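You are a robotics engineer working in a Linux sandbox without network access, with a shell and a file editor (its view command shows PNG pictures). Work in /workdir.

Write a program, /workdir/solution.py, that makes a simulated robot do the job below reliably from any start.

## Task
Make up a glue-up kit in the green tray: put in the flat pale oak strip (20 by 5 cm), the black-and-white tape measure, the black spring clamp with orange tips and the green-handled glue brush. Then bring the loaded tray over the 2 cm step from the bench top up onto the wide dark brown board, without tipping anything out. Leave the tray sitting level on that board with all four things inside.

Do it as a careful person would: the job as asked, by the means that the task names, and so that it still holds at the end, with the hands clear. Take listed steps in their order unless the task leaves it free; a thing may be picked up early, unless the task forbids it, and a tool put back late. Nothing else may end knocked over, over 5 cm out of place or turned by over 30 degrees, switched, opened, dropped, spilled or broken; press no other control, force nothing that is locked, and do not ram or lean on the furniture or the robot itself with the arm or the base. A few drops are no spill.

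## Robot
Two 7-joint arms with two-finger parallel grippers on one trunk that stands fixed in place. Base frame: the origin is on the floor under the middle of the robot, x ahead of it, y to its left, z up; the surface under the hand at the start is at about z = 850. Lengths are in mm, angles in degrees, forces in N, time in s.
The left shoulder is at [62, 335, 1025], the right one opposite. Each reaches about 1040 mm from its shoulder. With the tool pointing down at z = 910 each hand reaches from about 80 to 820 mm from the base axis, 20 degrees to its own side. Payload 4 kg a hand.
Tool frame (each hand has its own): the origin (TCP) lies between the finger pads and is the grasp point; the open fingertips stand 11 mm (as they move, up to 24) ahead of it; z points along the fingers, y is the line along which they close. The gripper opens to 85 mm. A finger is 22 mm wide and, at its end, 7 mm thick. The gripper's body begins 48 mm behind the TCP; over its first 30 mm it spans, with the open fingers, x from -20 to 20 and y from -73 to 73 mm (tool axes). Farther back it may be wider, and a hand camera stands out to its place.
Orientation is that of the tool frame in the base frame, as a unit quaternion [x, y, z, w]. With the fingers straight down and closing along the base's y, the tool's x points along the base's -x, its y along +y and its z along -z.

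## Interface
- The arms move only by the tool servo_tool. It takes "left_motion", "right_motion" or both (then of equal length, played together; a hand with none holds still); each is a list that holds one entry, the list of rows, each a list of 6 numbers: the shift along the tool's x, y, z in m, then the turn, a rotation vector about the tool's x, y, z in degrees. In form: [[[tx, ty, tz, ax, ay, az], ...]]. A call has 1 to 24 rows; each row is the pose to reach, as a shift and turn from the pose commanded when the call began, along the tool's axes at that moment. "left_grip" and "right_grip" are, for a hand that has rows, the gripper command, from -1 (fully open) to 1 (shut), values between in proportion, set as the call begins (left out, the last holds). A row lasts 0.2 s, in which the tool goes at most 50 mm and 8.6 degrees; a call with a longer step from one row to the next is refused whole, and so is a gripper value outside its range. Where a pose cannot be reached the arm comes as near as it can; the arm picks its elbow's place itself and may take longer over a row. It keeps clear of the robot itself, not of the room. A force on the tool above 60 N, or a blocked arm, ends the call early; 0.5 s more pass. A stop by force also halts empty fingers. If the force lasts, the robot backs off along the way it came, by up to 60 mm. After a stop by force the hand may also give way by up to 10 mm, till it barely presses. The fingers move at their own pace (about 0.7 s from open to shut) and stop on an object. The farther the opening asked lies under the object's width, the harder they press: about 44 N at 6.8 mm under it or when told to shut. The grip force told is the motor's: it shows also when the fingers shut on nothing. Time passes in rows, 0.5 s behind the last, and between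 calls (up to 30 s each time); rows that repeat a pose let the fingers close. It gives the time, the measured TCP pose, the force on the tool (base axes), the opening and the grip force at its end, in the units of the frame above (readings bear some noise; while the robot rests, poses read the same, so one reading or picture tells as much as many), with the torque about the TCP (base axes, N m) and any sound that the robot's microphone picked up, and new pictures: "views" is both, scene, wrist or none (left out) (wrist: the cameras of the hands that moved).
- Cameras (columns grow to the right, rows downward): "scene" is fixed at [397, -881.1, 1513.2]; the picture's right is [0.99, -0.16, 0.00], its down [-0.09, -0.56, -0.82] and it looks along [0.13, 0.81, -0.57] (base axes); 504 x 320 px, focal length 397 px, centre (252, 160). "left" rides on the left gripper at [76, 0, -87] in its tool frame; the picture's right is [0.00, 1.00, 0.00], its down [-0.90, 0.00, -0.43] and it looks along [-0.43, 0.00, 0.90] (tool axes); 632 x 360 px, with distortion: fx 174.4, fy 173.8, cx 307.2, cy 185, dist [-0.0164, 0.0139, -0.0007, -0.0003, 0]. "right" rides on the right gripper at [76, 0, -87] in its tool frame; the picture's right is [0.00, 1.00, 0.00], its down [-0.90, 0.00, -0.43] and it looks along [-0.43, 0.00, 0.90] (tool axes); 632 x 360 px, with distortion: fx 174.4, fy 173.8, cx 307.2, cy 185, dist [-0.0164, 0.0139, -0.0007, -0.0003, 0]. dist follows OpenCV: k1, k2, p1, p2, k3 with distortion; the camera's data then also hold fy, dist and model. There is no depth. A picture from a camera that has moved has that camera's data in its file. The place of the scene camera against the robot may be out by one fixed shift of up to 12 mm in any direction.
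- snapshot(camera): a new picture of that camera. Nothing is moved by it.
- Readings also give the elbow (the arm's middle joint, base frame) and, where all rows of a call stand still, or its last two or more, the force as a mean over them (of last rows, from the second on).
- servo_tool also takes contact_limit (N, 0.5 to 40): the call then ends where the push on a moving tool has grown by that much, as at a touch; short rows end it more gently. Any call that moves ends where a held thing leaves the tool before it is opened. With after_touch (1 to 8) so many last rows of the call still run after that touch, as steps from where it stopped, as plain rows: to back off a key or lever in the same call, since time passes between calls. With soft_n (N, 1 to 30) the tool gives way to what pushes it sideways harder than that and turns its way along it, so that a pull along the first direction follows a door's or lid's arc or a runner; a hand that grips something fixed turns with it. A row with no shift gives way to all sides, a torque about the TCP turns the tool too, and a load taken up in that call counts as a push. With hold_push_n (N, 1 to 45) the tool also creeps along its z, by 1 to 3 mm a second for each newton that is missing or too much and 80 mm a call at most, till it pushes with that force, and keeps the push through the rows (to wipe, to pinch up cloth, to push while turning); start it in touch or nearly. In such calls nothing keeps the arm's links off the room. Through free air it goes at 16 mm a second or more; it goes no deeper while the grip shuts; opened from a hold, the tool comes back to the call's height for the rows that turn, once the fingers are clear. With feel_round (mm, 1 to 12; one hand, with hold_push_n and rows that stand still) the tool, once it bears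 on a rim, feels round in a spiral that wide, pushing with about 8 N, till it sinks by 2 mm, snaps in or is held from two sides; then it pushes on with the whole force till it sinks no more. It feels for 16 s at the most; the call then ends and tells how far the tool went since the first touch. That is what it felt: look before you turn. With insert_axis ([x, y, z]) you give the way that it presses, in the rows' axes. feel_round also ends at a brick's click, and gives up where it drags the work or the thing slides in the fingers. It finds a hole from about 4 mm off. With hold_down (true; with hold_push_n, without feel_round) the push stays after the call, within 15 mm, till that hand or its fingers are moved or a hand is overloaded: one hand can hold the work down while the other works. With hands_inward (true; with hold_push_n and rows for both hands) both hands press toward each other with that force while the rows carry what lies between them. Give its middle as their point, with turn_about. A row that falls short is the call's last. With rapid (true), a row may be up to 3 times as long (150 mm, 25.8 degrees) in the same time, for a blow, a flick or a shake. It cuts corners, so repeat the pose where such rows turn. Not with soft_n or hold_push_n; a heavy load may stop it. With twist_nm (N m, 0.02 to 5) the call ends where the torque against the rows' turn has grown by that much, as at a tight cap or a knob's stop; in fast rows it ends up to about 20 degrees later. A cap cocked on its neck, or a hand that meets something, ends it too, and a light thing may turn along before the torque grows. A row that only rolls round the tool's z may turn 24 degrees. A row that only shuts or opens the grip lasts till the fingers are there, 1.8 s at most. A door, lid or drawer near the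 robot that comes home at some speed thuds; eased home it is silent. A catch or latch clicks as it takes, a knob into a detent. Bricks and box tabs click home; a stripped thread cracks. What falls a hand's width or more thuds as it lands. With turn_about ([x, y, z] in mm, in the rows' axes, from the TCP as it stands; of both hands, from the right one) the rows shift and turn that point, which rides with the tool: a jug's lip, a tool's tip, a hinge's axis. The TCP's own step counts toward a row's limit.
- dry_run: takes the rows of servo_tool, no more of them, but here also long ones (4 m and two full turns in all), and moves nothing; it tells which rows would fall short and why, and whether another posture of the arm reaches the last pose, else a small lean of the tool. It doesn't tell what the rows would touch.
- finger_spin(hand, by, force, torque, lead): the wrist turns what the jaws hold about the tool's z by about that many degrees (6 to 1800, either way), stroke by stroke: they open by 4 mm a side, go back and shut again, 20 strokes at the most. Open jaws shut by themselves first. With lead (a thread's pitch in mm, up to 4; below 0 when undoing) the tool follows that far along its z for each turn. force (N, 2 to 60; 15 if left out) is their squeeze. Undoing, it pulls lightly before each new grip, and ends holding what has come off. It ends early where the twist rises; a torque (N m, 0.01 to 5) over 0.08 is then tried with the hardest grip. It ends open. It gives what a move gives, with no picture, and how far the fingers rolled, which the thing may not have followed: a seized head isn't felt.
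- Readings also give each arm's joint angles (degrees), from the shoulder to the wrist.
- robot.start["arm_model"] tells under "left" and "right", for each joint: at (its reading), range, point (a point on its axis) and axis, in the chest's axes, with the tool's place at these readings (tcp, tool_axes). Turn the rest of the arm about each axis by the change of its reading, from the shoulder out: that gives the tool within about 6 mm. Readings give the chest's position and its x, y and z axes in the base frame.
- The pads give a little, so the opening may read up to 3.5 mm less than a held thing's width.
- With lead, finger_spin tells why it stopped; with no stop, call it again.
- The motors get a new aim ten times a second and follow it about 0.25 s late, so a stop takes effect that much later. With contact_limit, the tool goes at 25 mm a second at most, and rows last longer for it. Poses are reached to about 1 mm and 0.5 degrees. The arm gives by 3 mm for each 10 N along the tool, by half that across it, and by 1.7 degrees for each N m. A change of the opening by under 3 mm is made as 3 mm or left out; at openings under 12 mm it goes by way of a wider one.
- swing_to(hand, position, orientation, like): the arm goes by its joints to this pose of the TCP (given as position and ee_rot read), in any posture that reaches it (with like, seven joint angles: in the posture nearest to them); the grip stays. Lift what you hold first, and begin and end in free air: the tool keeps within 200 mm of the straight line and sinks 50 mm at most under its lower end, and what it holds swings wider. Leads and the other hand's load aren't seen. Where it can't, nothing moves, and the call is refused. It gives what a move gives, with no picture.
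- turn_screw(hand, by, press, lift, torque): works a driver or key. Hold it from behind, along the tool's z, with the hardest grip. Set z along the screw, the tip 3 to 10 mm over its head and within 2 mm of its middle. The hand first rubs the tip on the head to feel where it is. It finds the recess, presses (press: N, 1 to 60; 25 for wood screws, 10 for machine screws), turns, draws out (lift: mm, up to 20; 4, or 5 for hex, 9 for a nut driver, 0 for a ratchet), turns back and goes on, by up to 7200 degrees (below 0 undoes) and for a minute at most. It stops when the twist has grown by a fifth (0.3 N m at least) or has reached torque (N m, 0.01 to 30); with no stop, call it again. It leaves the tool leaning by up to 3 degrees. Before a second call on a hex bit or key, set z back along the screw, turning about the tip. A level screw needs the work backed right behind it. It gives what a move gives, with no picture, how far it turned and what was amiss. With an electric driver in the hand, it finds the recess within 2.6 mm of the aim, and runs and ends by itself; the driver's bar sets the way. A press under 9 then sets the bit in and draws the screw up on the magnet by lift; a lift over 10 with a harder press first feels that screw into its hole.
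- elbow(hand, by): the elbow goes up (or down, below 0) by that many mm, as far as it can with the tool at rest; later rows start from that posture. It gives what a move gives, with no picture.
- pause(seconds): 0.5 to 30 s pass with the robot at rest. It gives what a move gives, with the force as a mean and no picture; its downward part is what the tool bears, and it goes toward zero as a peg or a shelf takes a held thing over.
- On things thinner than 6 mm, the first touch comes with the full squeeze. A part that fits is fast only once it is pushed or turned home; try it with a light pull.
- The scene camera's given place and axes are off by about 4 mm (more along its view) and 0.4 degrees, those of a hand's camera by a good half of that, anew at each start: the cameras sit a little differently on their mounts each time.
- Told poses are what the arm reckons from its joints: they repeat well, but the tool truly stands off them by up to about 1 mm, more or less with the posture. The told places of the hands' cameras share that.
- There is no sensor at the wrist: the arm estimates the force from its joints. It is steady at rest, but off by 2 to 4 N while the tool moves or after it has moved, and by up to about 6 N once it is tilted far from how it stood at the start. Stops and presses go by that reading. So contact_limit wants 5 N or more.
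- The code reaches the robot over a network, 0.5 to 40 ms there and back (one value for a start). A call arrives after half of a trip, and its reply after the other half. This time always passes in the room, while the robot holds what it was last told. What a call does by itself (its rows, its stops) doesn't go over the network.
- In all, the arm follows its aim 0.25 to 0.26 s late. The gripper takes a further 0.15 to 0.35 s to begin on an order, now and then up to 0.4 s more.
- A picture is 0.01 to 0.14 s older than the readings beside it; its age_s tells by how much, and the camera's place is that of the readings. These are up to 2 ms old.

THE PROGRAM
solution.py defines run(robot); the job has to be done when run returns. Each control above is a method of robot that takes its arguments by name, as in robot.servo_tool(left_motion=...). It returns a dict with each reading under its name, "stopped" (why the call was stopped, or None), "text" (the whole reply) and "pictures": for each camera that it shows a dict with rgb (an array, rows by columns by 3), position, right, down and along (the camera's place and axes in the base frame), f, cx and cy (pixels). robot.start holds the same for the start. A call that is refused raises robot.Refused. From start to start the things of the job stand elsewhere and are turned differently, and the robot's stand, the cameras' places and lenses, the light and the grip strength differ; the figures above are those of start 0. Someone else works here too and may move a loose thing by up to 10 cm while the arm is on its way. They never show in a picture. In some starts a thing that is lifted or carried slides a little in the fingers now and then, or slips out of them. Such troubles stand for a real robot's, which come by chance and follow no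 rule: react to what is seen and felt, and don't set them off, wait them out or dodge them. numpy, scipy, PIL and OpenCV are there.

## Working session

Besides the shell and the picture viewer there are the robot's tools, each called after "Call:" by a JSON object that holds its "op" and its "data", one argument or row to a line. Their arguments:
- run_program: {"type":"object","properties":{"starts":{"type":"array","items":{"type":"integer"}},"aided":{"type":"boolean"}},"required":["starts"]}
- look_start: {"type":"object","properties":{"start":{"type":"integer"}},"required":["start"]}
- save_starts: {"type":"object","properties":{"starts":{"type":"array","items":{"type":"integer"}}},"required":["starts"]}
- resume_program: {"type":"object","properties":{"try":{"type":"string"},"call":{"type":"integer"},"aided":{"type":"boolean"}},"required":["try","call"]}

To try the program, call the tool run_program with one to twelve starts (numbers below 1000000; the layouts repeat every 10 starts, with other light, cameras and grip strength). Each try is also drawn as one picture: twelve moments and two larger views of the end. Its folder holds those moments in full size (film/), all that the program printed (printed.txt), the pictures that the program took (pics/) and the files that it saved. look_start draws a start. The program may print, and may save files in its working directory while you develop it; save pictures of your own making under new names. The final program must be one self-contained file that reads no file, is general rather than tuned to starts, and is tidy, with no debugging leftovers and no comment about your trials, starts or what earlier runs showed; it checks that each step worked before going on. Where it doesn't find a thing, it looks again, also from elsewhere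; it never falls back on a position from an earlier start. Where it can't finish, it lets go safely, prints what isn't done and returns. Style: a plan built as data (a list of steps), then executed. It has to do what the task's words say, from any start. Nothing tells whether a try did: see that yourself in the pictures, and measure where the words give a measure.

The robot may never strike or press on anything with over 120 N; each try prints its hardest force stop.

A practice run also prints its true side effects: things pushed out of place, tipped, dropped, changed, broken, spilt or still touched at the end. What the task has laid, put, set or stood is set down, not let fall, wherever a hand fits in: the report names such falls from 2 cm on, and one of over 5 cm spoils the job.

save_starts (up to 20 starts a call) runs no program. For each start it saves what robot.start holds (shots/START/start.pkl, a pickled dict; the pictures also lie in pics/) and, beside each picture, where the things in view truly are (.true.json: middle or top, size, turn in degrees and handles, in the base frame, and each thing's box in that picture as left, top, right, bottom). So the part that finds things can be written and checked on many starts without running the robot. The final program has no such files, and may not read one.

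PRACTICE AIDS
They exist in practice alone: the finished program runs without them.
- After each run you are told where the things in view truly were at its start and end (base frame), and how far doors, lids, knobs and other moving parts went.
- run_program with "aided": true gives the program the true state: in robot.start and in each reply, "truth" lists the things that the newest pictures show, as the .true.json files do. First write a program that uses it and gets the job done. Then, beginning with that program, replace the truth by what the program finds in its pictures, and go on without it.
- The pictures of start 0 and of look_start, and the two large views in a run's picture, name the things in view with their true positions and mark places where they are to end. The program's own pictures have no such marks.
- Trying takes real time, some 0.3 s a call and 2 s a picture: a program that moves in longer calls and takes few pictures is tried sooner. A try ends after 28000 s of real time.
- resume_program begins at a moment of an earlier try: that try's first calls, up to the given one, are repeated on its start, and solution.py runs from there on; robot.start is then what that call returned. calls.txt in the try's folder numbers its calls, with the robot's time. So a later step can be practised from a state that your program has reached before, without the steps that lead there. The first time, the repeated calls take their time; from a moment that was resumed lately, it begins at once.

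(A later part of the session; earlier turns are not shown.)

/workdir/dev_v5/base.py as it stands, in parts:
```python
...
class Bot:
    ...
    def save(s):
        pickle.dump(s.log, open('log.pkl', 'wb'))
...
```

Call:
{"op": "run_program", "data": {
  "starts": [300,301,302,303,304,305,306,307,308,309],
  "aided": false
}}

```text
start 300: the program ran to its end; ended at 293 s after 147 calls; force stops 0; side effects: none; picture: runs/046_start300/film.png
truly, at the start (base frame, mm): oak offcut middle [599.0, 201.0, 859.0], turned 5.0 degrees; green order tray middle [390.0, -154.0, 875.0], turned -1.0 degrees; glue brush middle [444.0, 323.0, 856.0], turned -166.0 degrees; spring clamp middle [299.0, 115.0, 862.0], turned -103.0 degrees; tape measure middle [735.0, -44.0, 883.0], turned 168.0 degrees; short walnut board middle [850.0, -275.0, 861.0], turned -160.0 degrees; pencil middle [430.0, 62.0, 928.0], turned 120.0 degrees; pencil middle [458.0, 62.0, 928.0], turned 60.0 degrees; pencil middle [416.0, 39.0, 928.0], turned 180.0 degrees; pencil middle [472.0, 39.0, 928.0], turned 0.0 degrees; pencil middle [430.0, 16.0, 928.0], turned -120.0 degrees; pencil middle [458.0, 16.0, 928.0], turned -60.0 degrees; pencil cup middle [444.0, 39.0, 893.0], turned 0.0 degrees; g clamp middle [620.0, 100.0, 863.0], turned 25.0 degrees
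truly, at the end (base frame, mm): oak offcut middle [877.0, -322.0, 885.0], turned 29.0 degrees; green order tray middle [853.0, -276.0, 897.0], turned -151.0 degrees; glue brush middle [871.0, -318.0, 900.0], turned 29.0 degrees; spring clamp middle [858.0, -271.0, 888.0], turned -154.0 degrees; tape measure middle [760.0, -309.0, 909.0], turned -61.0 degrees; short walnut board middle [850.0, -275.0, 861.0], turned -160.0 degrees
Done: the tray stands on the board with all four things in it.

start 301: the program ran to its end; ended at 342 s after 173 calls; force stops 0; side effects: none; picture: runs/046_start301/film.png
truly, at the start (base frame, mm): oak offcut middle [630.0, 277.0, 859.0], turned 5.0 degrees; green order tray middle [577.0, -211.0, 875.0], turned 95.0 degrees; glue brush middle [428.0, 377.0, 856.0], turned -62.0 degrees; spring clamp middle [309.0, 39.0, 862.0], turned -171.0 degrees; tape measure middle [711.0, -17.0, 883.0], turned 33.0 degrees; short walnut board middle [862.0, -70.0, 861.0], turned -85.0 degrees; pencil middle [446.0, 115.0, 928.0], turned 180.0 degrees; pencil middle [460.0, 138.0, 928.0], turned 120.0 degrees; pencil middle [460.0, 92.0, 928.0], turned -120.0 degrees; pencil middle [488.0, 138.0, 928.0], turned 60.0 degrees; pencil middle [488.0, 92.0, 928.0], turned -60.0 degrees; pencil middle [502.0, 115.0, 928.0], turned 0.0 degrees; pencil cup middle [474.0, 115.0, 893.0], turned 0.0 degrees
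truly, at the end (base frame, mm): oak offcut middle [915.0, -74.0, 885.0], turned 79.0 degrees; green order tray middle [863.0, -67.0, 897.0], turned -101.0 degrees; glue brush middle [904.0, -74.0, 900.0], turned 79.0 degrees; spring clamp middle [856.0, -88.0, 888.0], turned -105.0 degrees; tape measure middle [853.0, 14.0, 909.0], turned 170.0 degrees; short walnut board middle [862.0, -70.0, 861.0], turned -85.0 degrees
Setback while trying to put the spring clamp in the tray: the clamp is not between the fingers as planned
Done: the tray stands on the board with all four things in it.

start 302: the program ran to its end; ended at 337 s after 170 calls; force stops 0; side effects: none; picture: runs/046_start302/film.png
truly, at the start (base frame, mm): oak offcut middle [630.0, 96.0, 859.0], turned 5.0 degrees; green order tray middle [616.0, -343.0, 875.0], turned 149.0 degrees; glue brush middle [406.0, 217.0, 856.0], turned 132.0 degrees; spring clamp middle [360.0, -12.0, 862.0], turned -100.0 degrees; tape measure middle [682.0, -138.0, 883.0], turned -158.0 degrees; short walnut board middle [950.0, -155.0, 861.0], turned 89.0 degrees; pencil middle [460.0, -43.0, 928.0], turned 120.0 degrees; pencil middle [488.0, -43.0, 928.0], turned 60.0 degrees; pencil middle [446.0, -66.0, 928.0], turned 180.0 degrees; pencil middle [502.0, -66.0, 928.0], turned 0.0 degrees; pencil middle [460.0, -89.0, 928.0], turned -120.0 degrees; pencil middle [488.0, -89.0, 928.0], turned -60.0 degrees; pencil cup middle [474.0, -66.0, 893.0], turned 0.0 degrees; g clamp middle [650.0, -5.0, 863.0], turned 25.0 degrees
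truly, at the end (base frame, mm): oak offcut middle [989.0, -180.0, 885.0], turned 66.0 degrees; green order tray middle [942.0, -159.0, 897.0], turned -114.0 degrees; glue brush middle [982.0, -180.0, 900.0], turned -114.0 degrees; spring clamp middle [889.0, -159.0, 888.0], turned 65.0 degrees; tape measure middle [952.0, -79.0, 909.0], turned 155.0 degrees; short walnut board middle [950.0, -155.0, 861.0], turned 89.0 degrees
Setback while trying to put the glue brush in the tray: the brush is not between the fingers as planned
Done: the tray stands on the board with all four things in it.

start 303: the program ran to its end; ended at 287 s after 151 calls; force stops 0; side effects: none; picture: runs/046_start303/film.png
truly, at the start (base frame, mm): oak offcut middle [541.0, 443.0, 859.0], turned 102.0 degrees; green order tray middle [527.0, -178.0, 875.0], turned -73.0 degrees; glue brush middle [417.0, 400.0, 856.0], turned 66.0 degrees; spring clamp middle [337.0, 86.0, 862.0], turned 138.0 degrees; tape measure middle [758.0, 30.0, 883.0], turned 88.0 degrees; short walnut board middle [921.0, -41.0, 861.0], turned -101.0 degrees; pencil middle [460.0, 130.0, 928.0], turned 120.0 degrees; pencil middle [446.0, 107.0, 928.0], turned 180.0 degrees; pencil middle [488.0, 130.0, 928.0], turned 60.0 degrees; pencil middle [460.0, 84.0, 928.0], turned -120.0 degrees; pencil middle [502.0, 107.0, 928.0], turned 0.0 degrees; pencil middle [488.0, 84.0, 928.0], turned -60.0 degrees; pencil cup middle [474.0, 107.0, 893.0], turned 0.0 degrees; g clamp middle [650.0, 168.0, 863.0], turned 25.0 degrees
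truly, at the end (base frame, mm): oak offcut middle [959.0, -60.0, 885.0], turned 72.0 degrees; green order tray middle [911.0, -40.0, 897.0], turned -109.0 degrees; glue brush middle [954.0, -51.0, 900.0], turned -108.0 degrees; spring clamp middle [911.0, -35.0, 888.0], turned -109.0 degrees; tape measure middle [868.0, -122.0, 909.0], turned -18.0 degrees; short walnut board middle [921.0, -41.0, 861.0], turned -101.0 degrees
Done: the tray stands on the board with all four things in it.

start 304: the program ran to its end; ended at 295 s after 150 calls; force stops 0; side effects: none; picture: runs/046_start304/film.png
truly, at the start (base frame, mm): oak offcut middle [572.0, 360.0, 859.0], turned -105.0 degrees; green order tray middle [361.0, -323.0, 875.0], turned 103.0 degrees; glue brush middle [345.0, 199.0, 856.0], turned -179.0 degrees; spring clamp middle [318.0, -47.0, 862.0], turned 164.0 degrees; tape measure middle [532.0, -117.0, 883.0], turned 88.0 degrees; short walnut board middle [843.0, -365.0, 861.0], turned -179.0 degrees; pencil middle [463.0, 12.0, 928.0], turned 120.0 degrees; pencil middle [491.0, 12.0, 928.0], turned 60.0 degrees; pencil middle [449.0, -11.0, 928.0], turned 180.0 degrees; pencil middle [505.0, -11.0, 928.0], turned 0.0 degrees; pencil middle [463.0, -34.0, 928.0], turned -120.0 degrees; pencil middle [491.0, -34.0, 928.0], turned -60.0 degrees; pencil cup middle [477.0, -11.0, 893.0], turned 0.0 degrees; g clamp middle [653.0, 50.0, 863.0], turned 25.0 degrees
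truly, at the end (base frame, mm): oak offcut middle [838.0, -312.0, 885.0], turned -180.0 degrees; green order tray middle [845.0, -363.0, 897.0], turned 0.0 degrees; glue brush middle [838.0, -321.0, 900.0], turned -180.0 degrees; spring clamp middle [874.0, -409.0, 888.0], turned -179.0 degrees; tape measure middle [768.0, -386.0, 909.0], turned 90.0 degrees; short walnut board middle [843.0, -365.0, 861.0], turned -179.0 degrees
Done: the tray stands on the board with all four things in it.

start 305: the program ran to its end; ended at 321 s after 167 calls; force stops 0; side effects: none; picture: runs/046_start305/film.png
truly, at the start (base frame, mm): oak offcut middle [575.0, 372.0, 859.0], turned 90.0 degrees; green order tray middle [381.0, -197.0, 875.0], turned 106.0 degrees; glue brush middle [374.0, 329.0, 856.0], turned -152.0 degrees; spring clamp middle [312.0, 153.0, 862.0], turned 55.0 degrees; tape measure middle [588.0, -70.0, 883.0], turned -127.0 degrees; short walnut board middle [843.0, -208.0, 861.0], turned -105.0 degrees; pencil middle [496.0, 90.0, 928.0], turned 180.0 degrees; pencil middle [510.0, 113.0, 928.0], turned 120.0 degrees; pencil middle [510.0, 67.0, 928.0], turned -120.0 degrees; pencil middle [538.0, 113.0, 928.0], turned 60.0 degrees; pencil middle [538.0, 67.0, 928.0], turned -60.0 degrees; pencil middle [552.0, 90.0, 928.0], turned 0.0 degrees; pencil cup middle [524.0, 90.0, 893.0], turned 0.0 degrees
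truly, at the end (base frame, mm): oak offcut middle [898.0, -215.0, 885.0], turned -106.0 degrees; green order tray middle [848.0, -209.0, 897.0], turned -105.0 degrees; glue brush middle [901.0, -210.0, 900.0], turned 75.0 degrees; spring clamp middle [846.0, -232.0, 888.0], turned -105.0 degrees; tape measure middle [854.0, -122.0, 909.0], turned -19.0 degrees; short walnut board middle [843.0, -208.0, 861.0], turned -105.0 degrees
Setback while trying to bring the tray up onto the board: stopped in row 12 (right hand): the held thing left the tool; the commanded pose is now the measured one
Done: the tray stands on the board with all four things in it.

start 306: the program ran to its end; ended at 267 s after 143 calls; force stops 0; side effects: none; picture: runs/046_start306/film.png
truly, at the start (base frame, mm): oak offcut middle [680.0, 272.0, 859.0], turned 5.0 degrees; green order tray middle [435.0, -234.0, 875.0], turned -117.0 degrees; glue brush middle [382.0, 269.0, 856.0], turned 43.0 degrees; spring clamp middle [265.0, 106.0, 864.0], turned -63.0 degrees; tape measure middle [582.0, -3.0, 883.0], turned 4.0 degrees; short walnut board middle [908.0, -163.0, 861.0], turned 11.0 degrees; pencil middle [496.0, 111.0, 928.0], turned 180.0 degrees; pencil middle [510.0, 134.0, 928.0], turned 120.0 degrees; pencil middle [510.0, 88.0, 928.0], turned -120.0 degrees; pencil middle [538.0, 134.0, 928.0], turned 60.0 degrees; pencil middle [538.0, 88.0, 928.0], turned -60.0 degrees; pencil middle [552.0, 111.0, 928.0], turned 0.0 degrees; pencil cup middle [524.0, 111.0, 893.0], turned 0.0 degrees
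truly, at the end (base frame, mm): oak offcut middle [902.0, -116.0, 885.0], turned -170.0 degrees; green order tray middle [913.0, -166.0, 897.0], turned -170.0 degrees; glue brush middle [906.0, -121.0, 900.0], turned -170.0 degrees; spring clamp middle [887.0, -172.0, 888.0], turned 11.0 degrees; tape measure middle [992.0, -175.0, 909.0], turned -79.0 degrees; short walnut board middle [908.0, -163.0, 861.0], turned 11.0 degrees
Done: the tray stands on the board with all four things in it.

start 307: the program ran to its end; ended at 267 s after 141 calls; force stops 0; side effects: none; picture: runs/046_start307/film.png
truly, at the start (base frame, mm): oak offcut middle [630.0, 316.0, 859.0], turned 102.0 degrees; green order tray middle [450.0, -274.0, 875.0], turned 97.0 degrees; glue brush middle [417.0, 321.0, 856.0], turned 148.0 degrees; spring clamp middle [379.0, 107.0, 862.0], turned 33.0 degrees; tape measure middle [654.0, -110.0, 883.0], turned -7.0 degrees; short walnut board middle [888.0, -234.0, 861.0], turned 112.0 degrees; pencil middle [510.0, 73.0, 928.0], turned 120.0 degrees; pencil middle [496.0, 50.0, 928.0], turned 180.0 degrees; pencil middle [538.0, 73.0, 928.0], turned 60.0 degrees; pencil middle [510.0, 27.0, 928.0], turned -120.0 degrees; pencil middle [552.0, 50.0, 928.0], turned 0.0 degrees; pencil middle [538.0, 27.0, 928.0], turned -60.0 degrees; pencil cup middle [524.0, 50.0, 893.0], turned 0.0 degrees; g clamp middle [700.0, 111.0, 863.0], turned 25.0 degrees
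truly, at the end (base frame, mm): oak offcut middle [939.0, -207.0, 885.0], turned 120.0 degrees; green order tray middle [894.0, -231.0, 897.0], turned 121.0 degrees; glue brush middle [929.0, -207.0, 900.0], turned 121.0 degrees; spring clamp middle [872.0, -284.0, 888.0], turned 121.0 degrees; tape measure middle [834.0, -178.0, 909.0], turned 30.0 degrees; short walnut board middle [888.0, -234.0, 861.0], turned 112.0 degrees
Done: the tray stands on the board with all four things in it.

start 308: the program ran to its end; ended at 446 s after 216 calls; force stops 0; side effects: none; picture: runs/046_start308/film.png
truly, at the start (base frame, mm): oak offcut middle [630.0, 192.0, 859.0], turned 5.0 degrees; green order tray middle [372.0, -146.0, 875.0], turned 92.0 degrees; glue brush middle [494.0, 267.0, 856.0], turned 5.0 degrees; spring clamp middle [347.0, 159.0, 862.0], turned 129.0 degrees; tape measure middle [605.0, -66.0, 883.0], turned 56.0 degrees; short walnut board middle [870.0, -109.0, 861.0], turned 88.0 degrees; pencil middle [460.0, 53.0, 928.0], turned 120.0 degrees; pencil middle [446.0, 30.0, 928.0], turned 180.0 degrees; pencil middle [488.0, 53.0, 928.0], turned 60.0 degrees; pencil middle [460.0, 7.0, 928.0], turned -120.0 degrees; pencil middle [502.0, 30.0, 928.0], turned 0.0 degrees; pencil middle [488.0, 7.0, 928.0], turned -60.0 degrees; pencil cup middle [474.0, 30.0, 893.0], turned 0.0 degrees
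truly, at the end (base frame, mm): oak offcut middle [911.0, -125.0, 885.0], turned 73.0 degrees; green order tray middle [861.0, -111.0, 897.0], turned -107.0 degrees; glue brush middle [904.0, -124.0, 900.0], turned 72.0 degrees; spring clamp middle [825.0, -73.0, 888.0], turned 73.0 degrees; tape measure middle [817.0, -175.0, 909.0], turned -17.0 degrees; short walnut board middle [870.0, -109.0, 861.0], turned 88.0 degrees
Setback while trying to put the oak strip in the tray: a finger met something on the way to the strip
Setback while trying to put the glue brush in the tray: stopped in row 8 (left hand): the held thing left the tool; the commanded pose is now the measured one
Done: the tray stands on the board with all four things in it.

start 309: the program ran to its end; ended at 388 s after 199 calls; force stops 0; side effects: none; picture: runs/046_start309/film.png
truly, at the start (base frame, mm): oak offcut middle [630.0, 190.0, 859.0], turned 5.0 degrees; green order tray middle [398.0, -217.0, 875.0], turned 27.0 degrees; glue brush middle [330.0, 322.0, 856.0], turned 179.0 degrees; spring clamp middle [265.0, 159.0, 862.0], turned 52.0 degrees; tape measure middle [624.0, -62.0, 883.0], turned 30.0 degrees; short walnut board middle [812.0, -288.0, 861.0], turned -150.0 degrees; pencil middle [460.0, 52.0, 928.0], turned 120.0 degrees; pencil middle [446.0, 29.0, 928.0], turned 180.0 degrees; pencil middle [488.0, 52.0, 928.0], turned 60.0 degrees; pencil middle [460.0, 6.0, 928.0], turned -120.0 degrees; pencil middle [502.0, 29.0, 928.0], turned 0.0 degrees; pencil middle [488.0, 6.0, 928.0], turned -60.0 degrees; pencil cup middle [474.0, 29.0, 893.0], turned 0.0 degrees; g clamp middle [650.0, 90.0, 863.0], turned 25.0 degrees
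truly, at the end (base frame, mm): oak offcut middle [841.0, -328.0, 885.0], turned 30.0 degrees; green order tray middle [817.0, -283.0, 897.0], turned 30.0 degrees; glue brush middle [837.0, -311.0, 900.0], turned 30.0 degrees; spring clamp middle [819.0, -230.0, 888.0], turned 30.0 degrees; tape measure middle [739.0, -302.0, 909.0], turned -61.0 degrees; short walnut board middle [812.0, -288.0, 861.0], turned -150.0 degrees
Setback while trying to put the tape measure in the tray: stopped in row 9 (right hand): the held thing left the tool; the commanded pose is now the measured one
Setback while trying to put the glue brush in the tray: stopped in row 7 (left hand): the held thing left the tool; the commanded pose is now the measured one
Done: the tray stands on the board with all four things in it.
```

View /workdir/runs/046_start305/film.png

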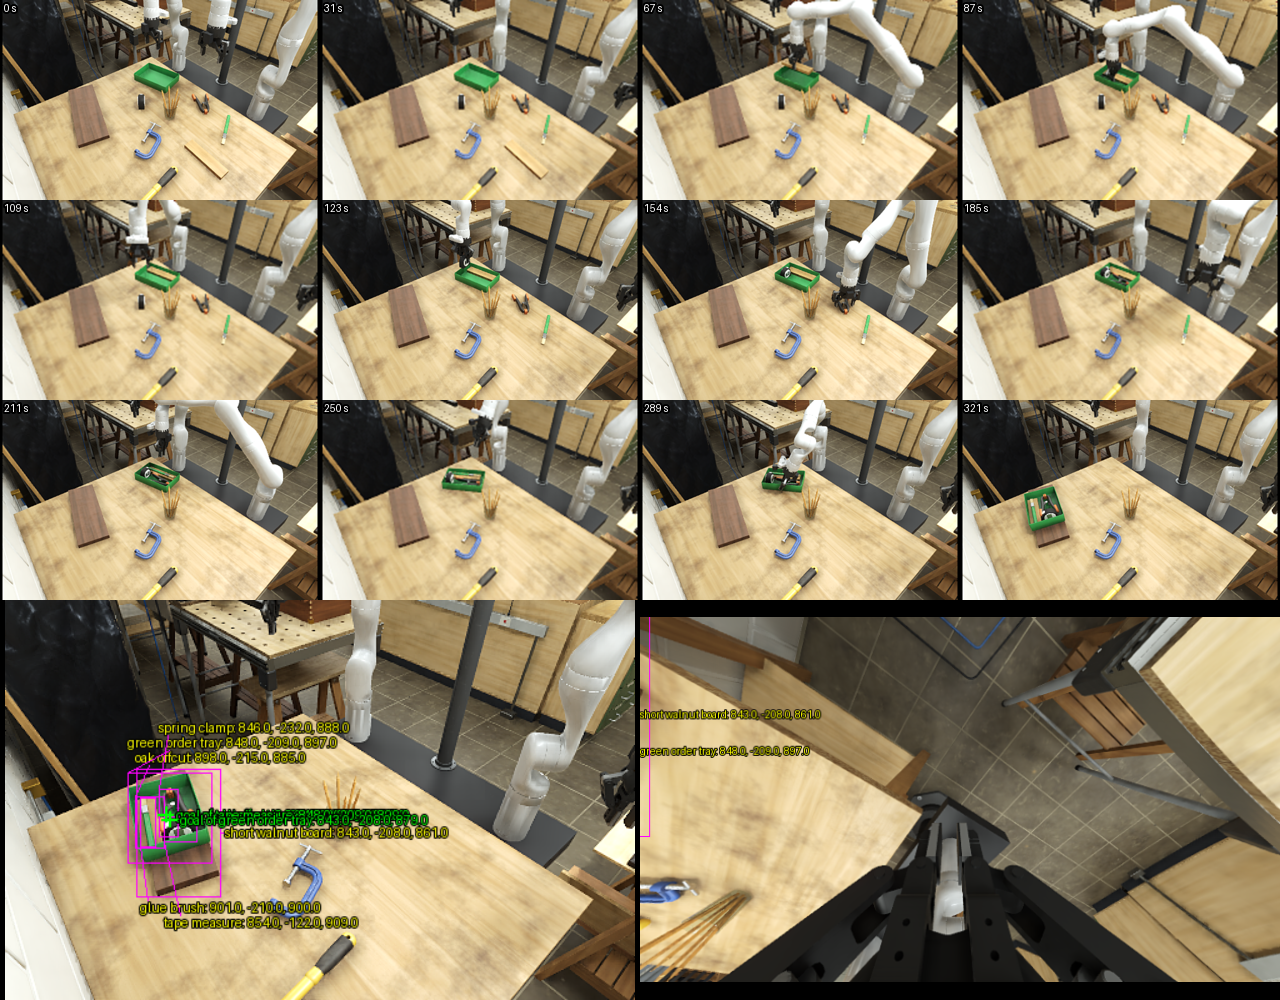

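```bash
cd /workdir && ls runs/046_start305 && grep -n -i "left the tool\|thud\|sound" -r runs/046_start30[589]/calls.txt | head; sed -n 105,135p runs/046_start305/calls.txt | cut -c1-200
```

```text
calls.txt
film
film.png
pics
printed.txt
solution.py
105 201.2 s snapshot
106 201.3 s snapshot
107 202.2 s servo_tool
108 206.6 s servo_tool
109 208.2 s servo_tool
110 210.1 s servo_tool
111 211.0 s servo_tool
112 211.0 s snapshot
113 211.1 s snapshot
114 216.3 s servo_tool
115 221.6 s swing_to
116 227.9 s swing_to
117 229.7 s servo_tool
118 231.1 s servo_tool
119 231.1 s snapshot
120 231.2 s snapshot
121 232.1 s servo_tool
122 235.4 s servo_tool
123 235.5 s snapshot
124 235.5 s snapshot
125 237.4 s servo_tool
126 239.1 s servo_tool
127 241.9 s servo_tool
128 243.0 s servo_tool
129 244.6 s servo_tool
130 245.5 s servo_tool
131 247.1 s servo_tool
132 249.7 s swing_to
133 249.7 s snapshot
134 252.4 s swing_to
135 252.4 s snapshot
```

Call:
{"op": "run_program", "data": {
  "starts": [4310,4311,4312,4313,4314,4315,4316,4317,4318,4319,77321,91548],
  "aided": false
}}

```text
start 4310: the program ran to its end; ended at 321 s after 156 calls; force stops 0; side effects: none; picture: runs/047_start4310/film.png
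truly, at the start (base frame, mm): oak offcut middle [599.0, 201.0, 859.0], turned 5.0 degrees; green order tray middle [390.0, -154.0, 875.0], turned -1.0 degrees; glue brush middle [444.0, 323.0, 856.0], turned -166.0 degrees; spring clamp middle [299.0, 115.0, 862.0], turned -103.0 degrees; tape measure middle [735.0, -44.0, 883.0], turned 168.0 degrees; short walnut board middle [850.0, -275.0, 861.0], turned -160.0 degrees; pencil middle [430.0, 62.0, 928.0], turned 120.0 degrees; pencil middle [416.0, 39.0, 928.0], turned 180.0 degrees; pencil middle [458.0, 62.0, 928.0], turned 60.0 degrees; pencil middle [430.0, 16.0, 928.0], turned -120.0 degrees; pencil middle [458.0, 16.0, 928.0], turned -60.0 degrees; pencil middle [472.0, 39.0, 928.0], turned 0.0 degrees; pencil cup middle [444.0, 39.0, 893.0], turned 0.0 degrees; g clamp middle [620.0, 100.0, 863.0], turned 25.0 degrees
truly, at the end (base frame, mm): oak offcut middle [877.0, -321.0, 885.0], turned 28.0 degrees; green order tray middle [852.0, -276.0, 897.0], turned -152.0 degrees; glue brush middle [878.0, -315.0, 900.0], turned -152.0 degrees; spring clamp middle [854.0, -225.0, 888.0], turned 27.0 degrees; tape measure middle [761.0, -305.0, 909.0], turned -63.0 degrees; short walnut board middle [850.0, -275.0, 861.0], turned -160.0 degrees
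Done: the tray stands on the board with all four things in it.

start 4311: the program ran to its end; ended at 293 s after 147 calls; force stops 0; side effects: none; picture: runs/047_start4311/film.png
truly, at the start (base frame, mm): oak offcut middle [630.0, 277.0, 859.0], turned 5.0 degrees; green order tray middle [577.0, -211.0, 875.0], turned 95.0 degrees; glue brush middle [428.0, 377.0, 856.0], turned -62.0 degrees; spring clamp middle [309.0, 39.0, 862.0], turned -171.0 degrees; tape measure middle [711.0, -17.0, 883.0], turned 33.0 degrees; short walnut board middle [862.0, -70.0, 861.0], turned -85.0 degrees; pencil middle [460.0, 92.0, 928.0], turned -120.0 degrees; pencil middle [488.0, 92.0, 928.0], turned -60.0 degrees; pencil middle [446.0, 115.0, 928.0], turned 180.0 degrees; pencil middle [502.0, 115.0, 928.0], turned 0.0 degrees; pencil middle [460.0, 138.0, 928.0], turned 120.0 degrees; pencil middle [488.0, 138.0, 928.0], turned 60.0 degrees; pencil cup middle [474.0, 115.0, 893.0], turned 0.0 degrees
truly, at the end (base frame, mm): oak offcut middle [911.0, -82.0, 885.0], turned 79.0 degrees; green order tray middle [861.0, -71.0, 897.0], turned -101.0 degrees; glue brush middle [904.0, -75.0, 900.0], turned 79.0 degrees; spring clamp middle [853.0, -97.0, 888.0], turned -107.0 degrees; tape measure middle [849.0, 10.0, 909.0], turned 170.0 degrees; short walnut board middle [862.0, -70.0, 861.0], turned -85.0 degrees
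Done: the tray stands on the board with all four things in it.

start 4312: the program ran to its end; ended at 275 s after 145 calls; force stops 0; side effects: none; picture: runs/047_start4312/film.png
truly, at the start (base frame, mm): oak offcut middle [630.0, 96.0, 859.0], turned 5.0 degrees; green order tray middle [616.0, -343.0, 875.0], turned 149.0 degrees; glue brush middle [406.0, 217.0, 856.0], turned 132.0 degrees; spring clamp middle [360.0, -12.0, 862.0], turned -100.0 degrees; tape measure middle [682.0, -138.0, 883.0], turned -158.0 degrees; short walnut board middle [950.0, -155.0, 861.0], turned 89.0 degrees; pencil middle [460.0, -89.0, 928.0], turned -120.0 degrees; pencil middle [488.0, -89.0, 928.0], turned -60.0 degrees; pencil middle [446.0, -66.0, 928.0], turned 180.0 degrees; pencil middle [502.0, -66.0, 928.0], turned 0.0 degrees; pencil middle [460.0, -43.0, 928.0], turned 120.0 degrees; pencil middle [488.0, -43.0, 928.0], turned 60.0 degrees; pencil cup middle [474.0, -66.0, 893.0], turned 0.0 degrees
truly, at the end (base frame, mm): oak offcut middle [892.0, -133.0, 885.0], turned 66.0 degrees; green order tray middle [939.0, -155.0, 897.0], turned -114.0 degrees; glue brush middle [899.0, -135.0, 900.0], turned 65.0 degrees; spring clamp middle [951.0, -135.0, 888.0], turned 66.0 degrees; tape measure middle [927.0, -235.0, 909.0], turned -25.0 degrees; short walnut board middle [950.0, -155.0, 861.0], turned 89.0 degrees
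Done: the tray stands on the board with all four things in it.

start 4313: the program ran to its end; ended at 334 s after 171 calls; force stops 0; side effects: none; picture: runs/047_start4313/film.png
truly, at the start (base frame, mm): oak offcut middle [541.0, 443.0, 859.0], turned 102.0 degrees; green order tray middle [527.0, -178.0, 875.0], turned -73.0 degrees; glue brush middle [417.0, 400.0, 856.0], turned 66.0 degrees; spring clamp middle [337.0, 86.0, 862.0], turned 138.0 degrees; tape measure middle [758.0, 30.0, 883.0], turned 88.0 degrees; short walnut board middle [921.0, -41.0, 861.0], turned -101.0 degrees; pencil middle [460.0, 84.0, 928.0], turned -120.0 degrees; pencil middle [488.0, 84.0, 928.0], turned -60.0 degrees; pencil middle [446.0, 107.0, 928.0], turned 180.0 degrees; pencil middle [460.0, 130.0, 928.0], turned 120.0 degrees; pencil middle [488.0, 130.0, 928.0], turned 60.0 degrees; pencil middle [502.0, 107.0, 928.0], turned 0.0 degrees; pencil cup middle [474.0, 107.0, 893.0], turned 0.0 degrees
truly, at the end (base frame, mm): oak offcut middle [958.0, -60.0, 885.0], turned -109.0 degrees; green order tray middle [909.0, -45.0, 897.0], turned 71.0 degrees; glue brush middle [950.0, -62.0, 900.0], turned 71.0 degrees; spring clamp middle [872.0, -5.0, 888.0], turned 72.0 degrees; tape measure middle [866.0, -126.0, 909.0], turned 161.0 degrees; short walnut board middle [921.0, -41.0, 861.0], turned -101.0 degrees
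Setback while trying to put the glue brush in the tray: stopped in row 5 (left hand): the held thing left the tool; the commanded pose is now the measured one
Done: the tray stands on the board with all four things in it.

start 4314: the program ran to its end; ended at 559 s after 275 calls; force stops 0; side effects: none; picture: runs/047_start4314/film.png
truly, at the start (base frame, mm): oak offcut middle [572.0, 360.0, 859.0], turned -105.0 degrees; green order tray middle [361.0, -323.0, 875.0], turned 103.0 degrees; glue brush middle [345.0, 199.0, 856.0], turned -179.0 degrees; spring clamp middle [318.0, -47.0, 862.0], turned 164.0 degrees; tape measure middle [532.0, -117.0, 883.0], turned 88.0 degrees; short walnut board middle [843.0, -365.0, 861.0], turned -179.0 degrees; pencil middle [463.0, 12.0, 928.0], turned 120.0 degrees; pencil middle [449.0, -11.0, 928.0], turned 180.0 degrees; pencil middle [491.0, 12.0, 928.0], turned 60.0 degrees; pencil middle [463.0, -34.0, 928.0], turned -120.0 degrees; pencil middle [505.0, -11.0, 928.0], turned 0.0 degrees; pencil middle [491.0, -34.0, 928.0], turned -60.0 degrees; pencil cup middle [477.0, -11.0, 893.0], turned 0.0 degrees; g clamp middle [653.0, 50.0, 863.0], turned 25.0 degrees
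truly, at the end (base frame, mm): oak offcut middle [852.0, -302.0, 885.0], turned 1.0 degrees; green order tray middle [853.0, -354.0, 897.0], turned -179.0 degrees; glue brush middle [858.0, -309.0, 900.0], turned 0.0 degrees; spring clamp middle [888.0, -396.0, 888.0], turned -179.0 degrees; tape measure middle [776.0, -382.0, 909.0], turned -89.0 degrees; short walnut board middle [843.0, -365.0, 861.0], turned -179.0 degrees
Setback while trying to put the oak strip in the tray: stopped in row 5 (left hand): the held thing left the tool; the commanded pose is now the measured one
Setback while trying to put the tape measure in the tray: stopped in row 6 (right hand): the held thing left the tool; the commanded pose is now the measured one
Setback while trying to put the tape measure in the tray: the tape met something above its place
Setback while trying to put the tape measure in the tray: stopped in row 5 (right hand): the held thing left the tool; the commanded pose is now the measured one
Done: the tray stands on the board with all four things in it.

start 4315: the program ran to its end; ended at 326 s after 174 calls; force stops 0; side effects: none; picture: runs/047_start4315/film.png
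truly, at the start (base frame, mm): oak offcut middle [575.0, 372.0, 859.0], turned 90.0 degrees; green order tray middle [381.0, -197.0, 875.0], turned 106.0 degrees; glue brush middle [374.0, 329.0, 856.0], turned -152.0 degrees; spring clamp middle [312.0, 153.0, 862.0], turned 55.0 degrees; tape measure middle [588.0, -70.0, 883.0], turned -127.0 degrees; short walnut board middle [843.0, -208.0, 861.0], turned -105.0 degrees; pencil middle [510.0, 113.0, 928.0], turned 120.0 degrees; pencil middle [496.0, 90.0, 928.0], turned 180.0 degrees; pencil middle [538.0, 113.0, 928.0], turned 60.0 degrees; pencil middle [510.0, 67.0, 928.0], turned -120.0 degrees; pencil middle [552.0, 90.0, 928.0], turned 0.0 degrees; pencil middle [538.0, 67.0, 928.0], turned -60.0 degrees; pencil cup middle [524.0, 90.0, 893.0], turned 0.0 degrees; g clamp middle [700.0, 150.0, 863.0], turned 25.0 degrees
truly, at the end (base frame, mm): oak offcut middle [901.0, -224.0, 885.0], turned -105.0 degrees; green order tray middle [851.0, -213.0, 897.0], turned -105.0 degrees; glue brush middle [894.0, -224.0, 900.0], turned 74.0 degrees; spring clamp middle [799.0, -233.0, 888.0], turned 73.0 degrees; tape measure middle [849.0, -134.0, 909.0], turned -16.0 degrees; short walnut board middle [843.0, -208.0, 861.0], turned -105.0 degrees
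Setback while trying to put the glue brush in the tray: the brush is not between the fingers as planned
Done: the tray stands on the board with all four things in it.

start 4316: the program ran to its end; ended at 275 s after 143 calls; force stops 0; side effects: none; picture: runs/047_start4316/film.png
truly, at the start (base frame, mm): oak offcut middle [680.0, 272.0, 859.0], turned 5.0 degrees; green order tray middle [435.0, -234.0, 875.0], turned -117.0 degrees; glue brush middle [382.0, 269.0, 856.0], turned 43.0 degrees; spring clamp middle [265.0, 106.0, 864.0], turned -63.0 degrees; tape measure middle [582.0, -3.0, 883.0], turned 4.0 degrees; short walnut board middle [908.0, -163.0, 861.0], turned 11.0 degrees; pencil middle [510.0, 88.0, 928.0], turned -120.0 degrees; pencil middle [538.0, 88.0, 928.0], turned -60.0 degrees; pencil middle [496.0, 111.0, 928.0], turned 180.0 degrees; pencil middle [552.0, 111.0, 928.0], turned 0.0 degrees; pencil middle [510.0, 134.0, 928.0], turned 120.0 degrees; pencil middle [538.0, 134.0, 928.0], turned 60.0 degrees; pencil cup middle [524.0, 111.0, 893.0], turned 0.0 degrees
truly, at the end (base frame, mm): oak offcut middle [901.0, -106.0, 885.0], turned -169.0 degrees; green order tray middle [914.0, -156.0, 897.0], turned -169.0 degrees; glue brush middle [903.0, -112.0, 900.0], turned 11.0 degrees; spring clamp middle [888.0, -162.0, 888.0], turned 11.0 degrees; tape measure middle [993.0, -165.0, 909.0], turned -79.0 degrees; short walnut board middle [908.0, -163.0, 861.0], turned 11.0 degrees
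Done: the tray stands on the board with all four things in it.

start 4317: the program ran to its end; ended at 273 s after 144 calls; force stops 0; side effects: none; picture: runs/047_start4317/film.png
truly, at the start (base frame, mm): oak offcut middle [630.0, 316.0, 859.0], turned 102.0 degrees; green order tray middle [450.0, -274.0, 875.0], turned 97.0 degrees; glue brush middle [417.0, 321.0, 856.0], turned 148.0 degrees; spring clamp middle [379.0, 107.0, 862.0], turned 33.0 degrees; tape measure middle [654.0, -110.0, 883.0], turned -7.0 degrees; short walnut board middle [888.0, -234.0, 861.0], turned 112.0 degrees; pencil middle [510.0, 73.0, 928.0], turned 120.0 degrees; pencil middle [496.0, 50.0, 928.0], turned 180.0 degrees; pencil middle [538.0, 73.0, 928.0], turned 60.0 degrees; pencil middle [510.0, 27.0, 928.0], turned -120.0 degrees; pencil middle [552.0, 50.0, 928.0], turned 0.0 degrees; pencil middle [538.0, 27.0, 928.0], turned -60.0 degrees; pencil cup middle [524.0, 50.0, 893.0], turned 0.0 degrees; g clamp middle [700.0, 111.0, 863.0], turned 25.0 degrees
truly, at the end (base frame, mm): oak offcut middle [935.0, -212.0, 885.0], turned 119.0 degrees; green order tray middle [890.0, -236.0, 897.0], turned 119.0 degrees; glue brush middle [927.0, -208.0, 900.0], turned 119.0 degrees; spring clamp middle [874.0, -216.0, 888.0], turned -62.0 degrees; tape measure middle [907.0, -313.0, 909.0], turned 29.0 degrees; short walnut board middle [888.0, -234.0, 861.0], turned 112.0 degrees
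Done: the tray stands on the board with all four things in it.

start 4318: the program ran to its end; ended at 305 s after 147 calls; force stops 0; side effects: none; picture: runs/047_start4318/film.png
truly, at the start (base frame, mm): oak offcut middle [630.0, 192.0, 859.0], turned 5.0 degrees; green order tray middle [372.0, -146.0, 875.0], turned 92.0 degrees; glue brush middle [494.0, 267.0, 856.0], turned 5.0 degrees; spring clamp middle [347.0, 159.0, 862.0], turned 129.0 degrees; tape measure middle [605.0, -66.0, 883.0], turned 56.0 degrees; short walnut board middle [870.0, -109.0, 861.0], turned 88.0 degrees; pencil middle [460.0, 7.0, 928.0], turned -120.0 degrees; pencil middle [488.0, 7.0, 928.0], turned -60.0 degrees; pencil middle [446.0, 30.0, 928.0], turned 180.0 degrees; pencil middle [502.0, 30.0, 928.0], turned 0.0 degrees; pencil middle [460.0, 53.0, 928.0], turned 120.0 degrees; pencil middle [488.0, 53.0, 928.0], turned 60.0 degrees; pencil cup middle [474.0, 30.0, 893.0], turned 0.0 degrees
truly, at the end (base frame, mm): oak offcut middle [921.0, -123.0, 885.0], turned 72.0 degrees; green order tray middle [872.0, -109.0, 897.0], turned 72.0 degrees; glue brush middle [915.0, -117.0, 900.0], turned 72.0 degrees; spring clamp middle [818.0, -122.0, 888.0], turned 70.0 degrees; tape measure middle [872.0, -29.0, 909.0], turned 162.0 degrees; short walnut board middle [870.0, -109.0, 861.0], turned 88.0 degrees
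Done: the tray stands on the board with all four things in it.

start 4319: the program ran to its end; ended at 333 s after 177 calls; force stops 0; side effects: none; picture: runs/047_start4319/film.png
truly, at the start (base frame, mm): oak offcut middle [630.0, 190.0, 859.0], turned 5.0 degrees; green order tray middle [398.0, -217.0, 875.0], turned 27.0 degrees; glue brush middle [330.0, 322.0, 856.0], turned 179.0 degrees; spring clamp middle [265.0, 159.0, 862.0], turned 52.0 degrees; tape measure middle [624.0, -62.0, 883.0], turned 30.0 degrees; short walnut board middle [812.0, -288.0, 861.0], turned -150.0 degrees; pencil middle [460.0, 52.0, 928.0], turned 120.0 degrees; pencil middle [488.0, 52.0, 928.0], turned 60.0 degrees; pencil middle [446.0, 29.0, 928.0], turned 180.0 degrees; pencil middle [502.0, 29.0, 928.0], turned 0.0 degrees; pencil middle [460.0, 6.0, 928.0], turned -120.0 degrees; pencil middle [488.0, 6.0, 928.0], turned -60.0 degrees; pencil cup middle [474.0, 29.0, 893.0], turned 0.0 degrees; g clamp middle [650.0, 90.0, 863.0], turned 25.0 degrees
truly, at the end (base frame, mm): oak offcut middle [837.0, -338.0, 885.0], turned -151.0 degrees; green order tray middle [813.0, -292.0, 897.0], turned 29.0 degrees; glue brush middle [833.0, -322.0, 902.0], turned 28.0 degrees; spring clamp middle [784.0, -305.0, 888.0], turned -154.0 degrees; tape measure middle [866.0, -236.0, 909.0], turned 119.0 degrees; short walnut board middle [812.0, -288.0, 861.0], turned -150.0 degrees
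Setback while trying to put the glue brush in the tray: stopped in row 5 (left hand): the held thing left the tool; the commanded pose is now the measured one
Done: the tray stands on the board with all four things in it.

start 77321: the program ran to its end; ended at 382 s after 183 calls; force stops 0; side effects: none; picture: runs/047_start77321/film.png
truly, at the start (base frame, mm): oak offcut middle [630.0, 277.0, 859.0], turned 5.0 degrees; green order tray middle [577.0, -211.0, 875.0], turned 95.0 degrees; glue brush middle [428.0, 377.0, 856.0], turned -62.0 degrees; spring clamp middle [309.0, 39.0, 862.0], turned -171.0 degrees; tape measure middle [711.0, -17.0, 883.0], turned 33.0 degrees; short walnut board middle [862.0, -70.0, 861.0], turned -85.0 degrees; pencil middle [460.0, 92.0, 928.0], turned -120.0 degrees; pencil middle [488.0, 92.0, 928.0], turned -60.0 degrees; pencil middle [446.0, 115.0, 928.0], turned 180.0 degrees; pencil middle [502.0, 115.0, 928.0], turned 0.0 degrees; pencil middle [460.0, 138.0, 928.0], turned 120.0 degrees; pencil middle [488.0, 138.0, 928.0], turned 60.0 degrees; pencil cup middle [474.0, 115.0, 893.0], turned 0.0 degrees
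truly, at the end (base frame, mm): oak offcut middle [912.0, -80.0, 885.0], turned 79.0 degrees; green order tray middle [862.0, -66.0, 897.0], turned -101.0 degrees; glue brush middle [903.0, -76.0, 900.0], turned -102.0 degrees; spring clamp middle [822.0, -42.0, 888.0], turned 79.0 degrees; tape measure middle [821.0, -143.0, 892.0], turned 170.0 degrees; short walnut board middle [862.0, -70.0, 861.0], turned -85.0 degrees
Setback while trying to put the tape measure in the tray: stopped in row 5 (right hand): the held thing left the tool; the commanded pose is now the measured one
Done: the tray stands on the board with all four things in it.

start 91548: the program ran to its end; ended at 348 s after 173 calls; force stops 0; side effects: none; picture: runs/047_start91548/film.png
truly, at the start (base frame, mm): oak offcut middle [630.0, 192.0, 859.0], turned 5.0 degrees; green order tray middle [372.0, -146.0, 875.0], turned 92.0 degrees; glue brush middle [494.0, 267.0, 856.0], turned 5.0 degrees; spring clamp middle [347.0, 159.0, 862.0], turned 129.0 degrees; tape measure middle [605.0, -66.0, 883.0], turned 56.0 degrees; short walnut board middle [870.0, -109.0, 861.0], turned 88.0 degrees; pencil middle [460.0, 7.0, 928.0], turned -120.0 degrees; pencil middle [488.0, 7.0, 928.0], turned -60.0 degrees; pencil middle [446.0, 30.0, 928.0], turned 180.0 degrees; pencil middle [502.0, 30.0, 928.0], turned 0.0 degrees; pencil middle [460.0, 53.0, 928.0], turned 120.0 degrees; pencil middle [488.0, 53.0, 928.0], turned 60.0 degrees; pencil cup middle [474.0, 30.0, 893.0], turned 0.0 degrees; g clamp middle [650.0, 91.0, 863.0], turned 25.0 degrees
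truly, at the end (base frame, mm): oak offcut middle [918.0, -128.0, 885.0], turned -109.0 degrees; green order tray middle [870.0, -109.0, 897.0], turned -108.0 degrees; glue brush middle [912.0, -120.0, 900.0], turned 71.0 degrees; spring clamp middle [818.0, -123.0, 888.0], turned 71.0 degrees; tape measure middle [871.0, -30.0, 909.0], turned 161.0 degrees; short walnut board middle [870.0, -109.0, 861.0], turned 88.0 degrees
Setback while trying to put the spring clamp in the tray: a finger met something on the way to the clamp
Done: the tray stands on the board with all four things in it.
```

```bash
cd /workdir && ls runs/047_start77321/film | tail -4; python3 - <<'EOF'
from PIL import Image
import glob
ims=[]
for r in ('047_start77321','047_start4319','047_start4314','046_start308'):
    P=sorted(glob.glob(f'runs/{r}/pics/*.png')); w=[p for p in P if 'scene' not in p][-1]
    im=Image.open(w).convert('RGB'); ims.append(im); print(w)
W=Image.new('RGB',(1264,720))
for k,im in enumerate(ims): W.paste(im,(632*(k%2),360*(k//2)))
W.save('v/ends.png')
EOF
```

```text
08_290s.png
09_342s.png
10_364s.png
11_382s.png
runs/047_start77321/pics/204_right.png
runs/047_start4319/pics/197_right.png
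runs/047_start4314/pics/292_right.png
runs/046_start308/pics/237_right.png
```

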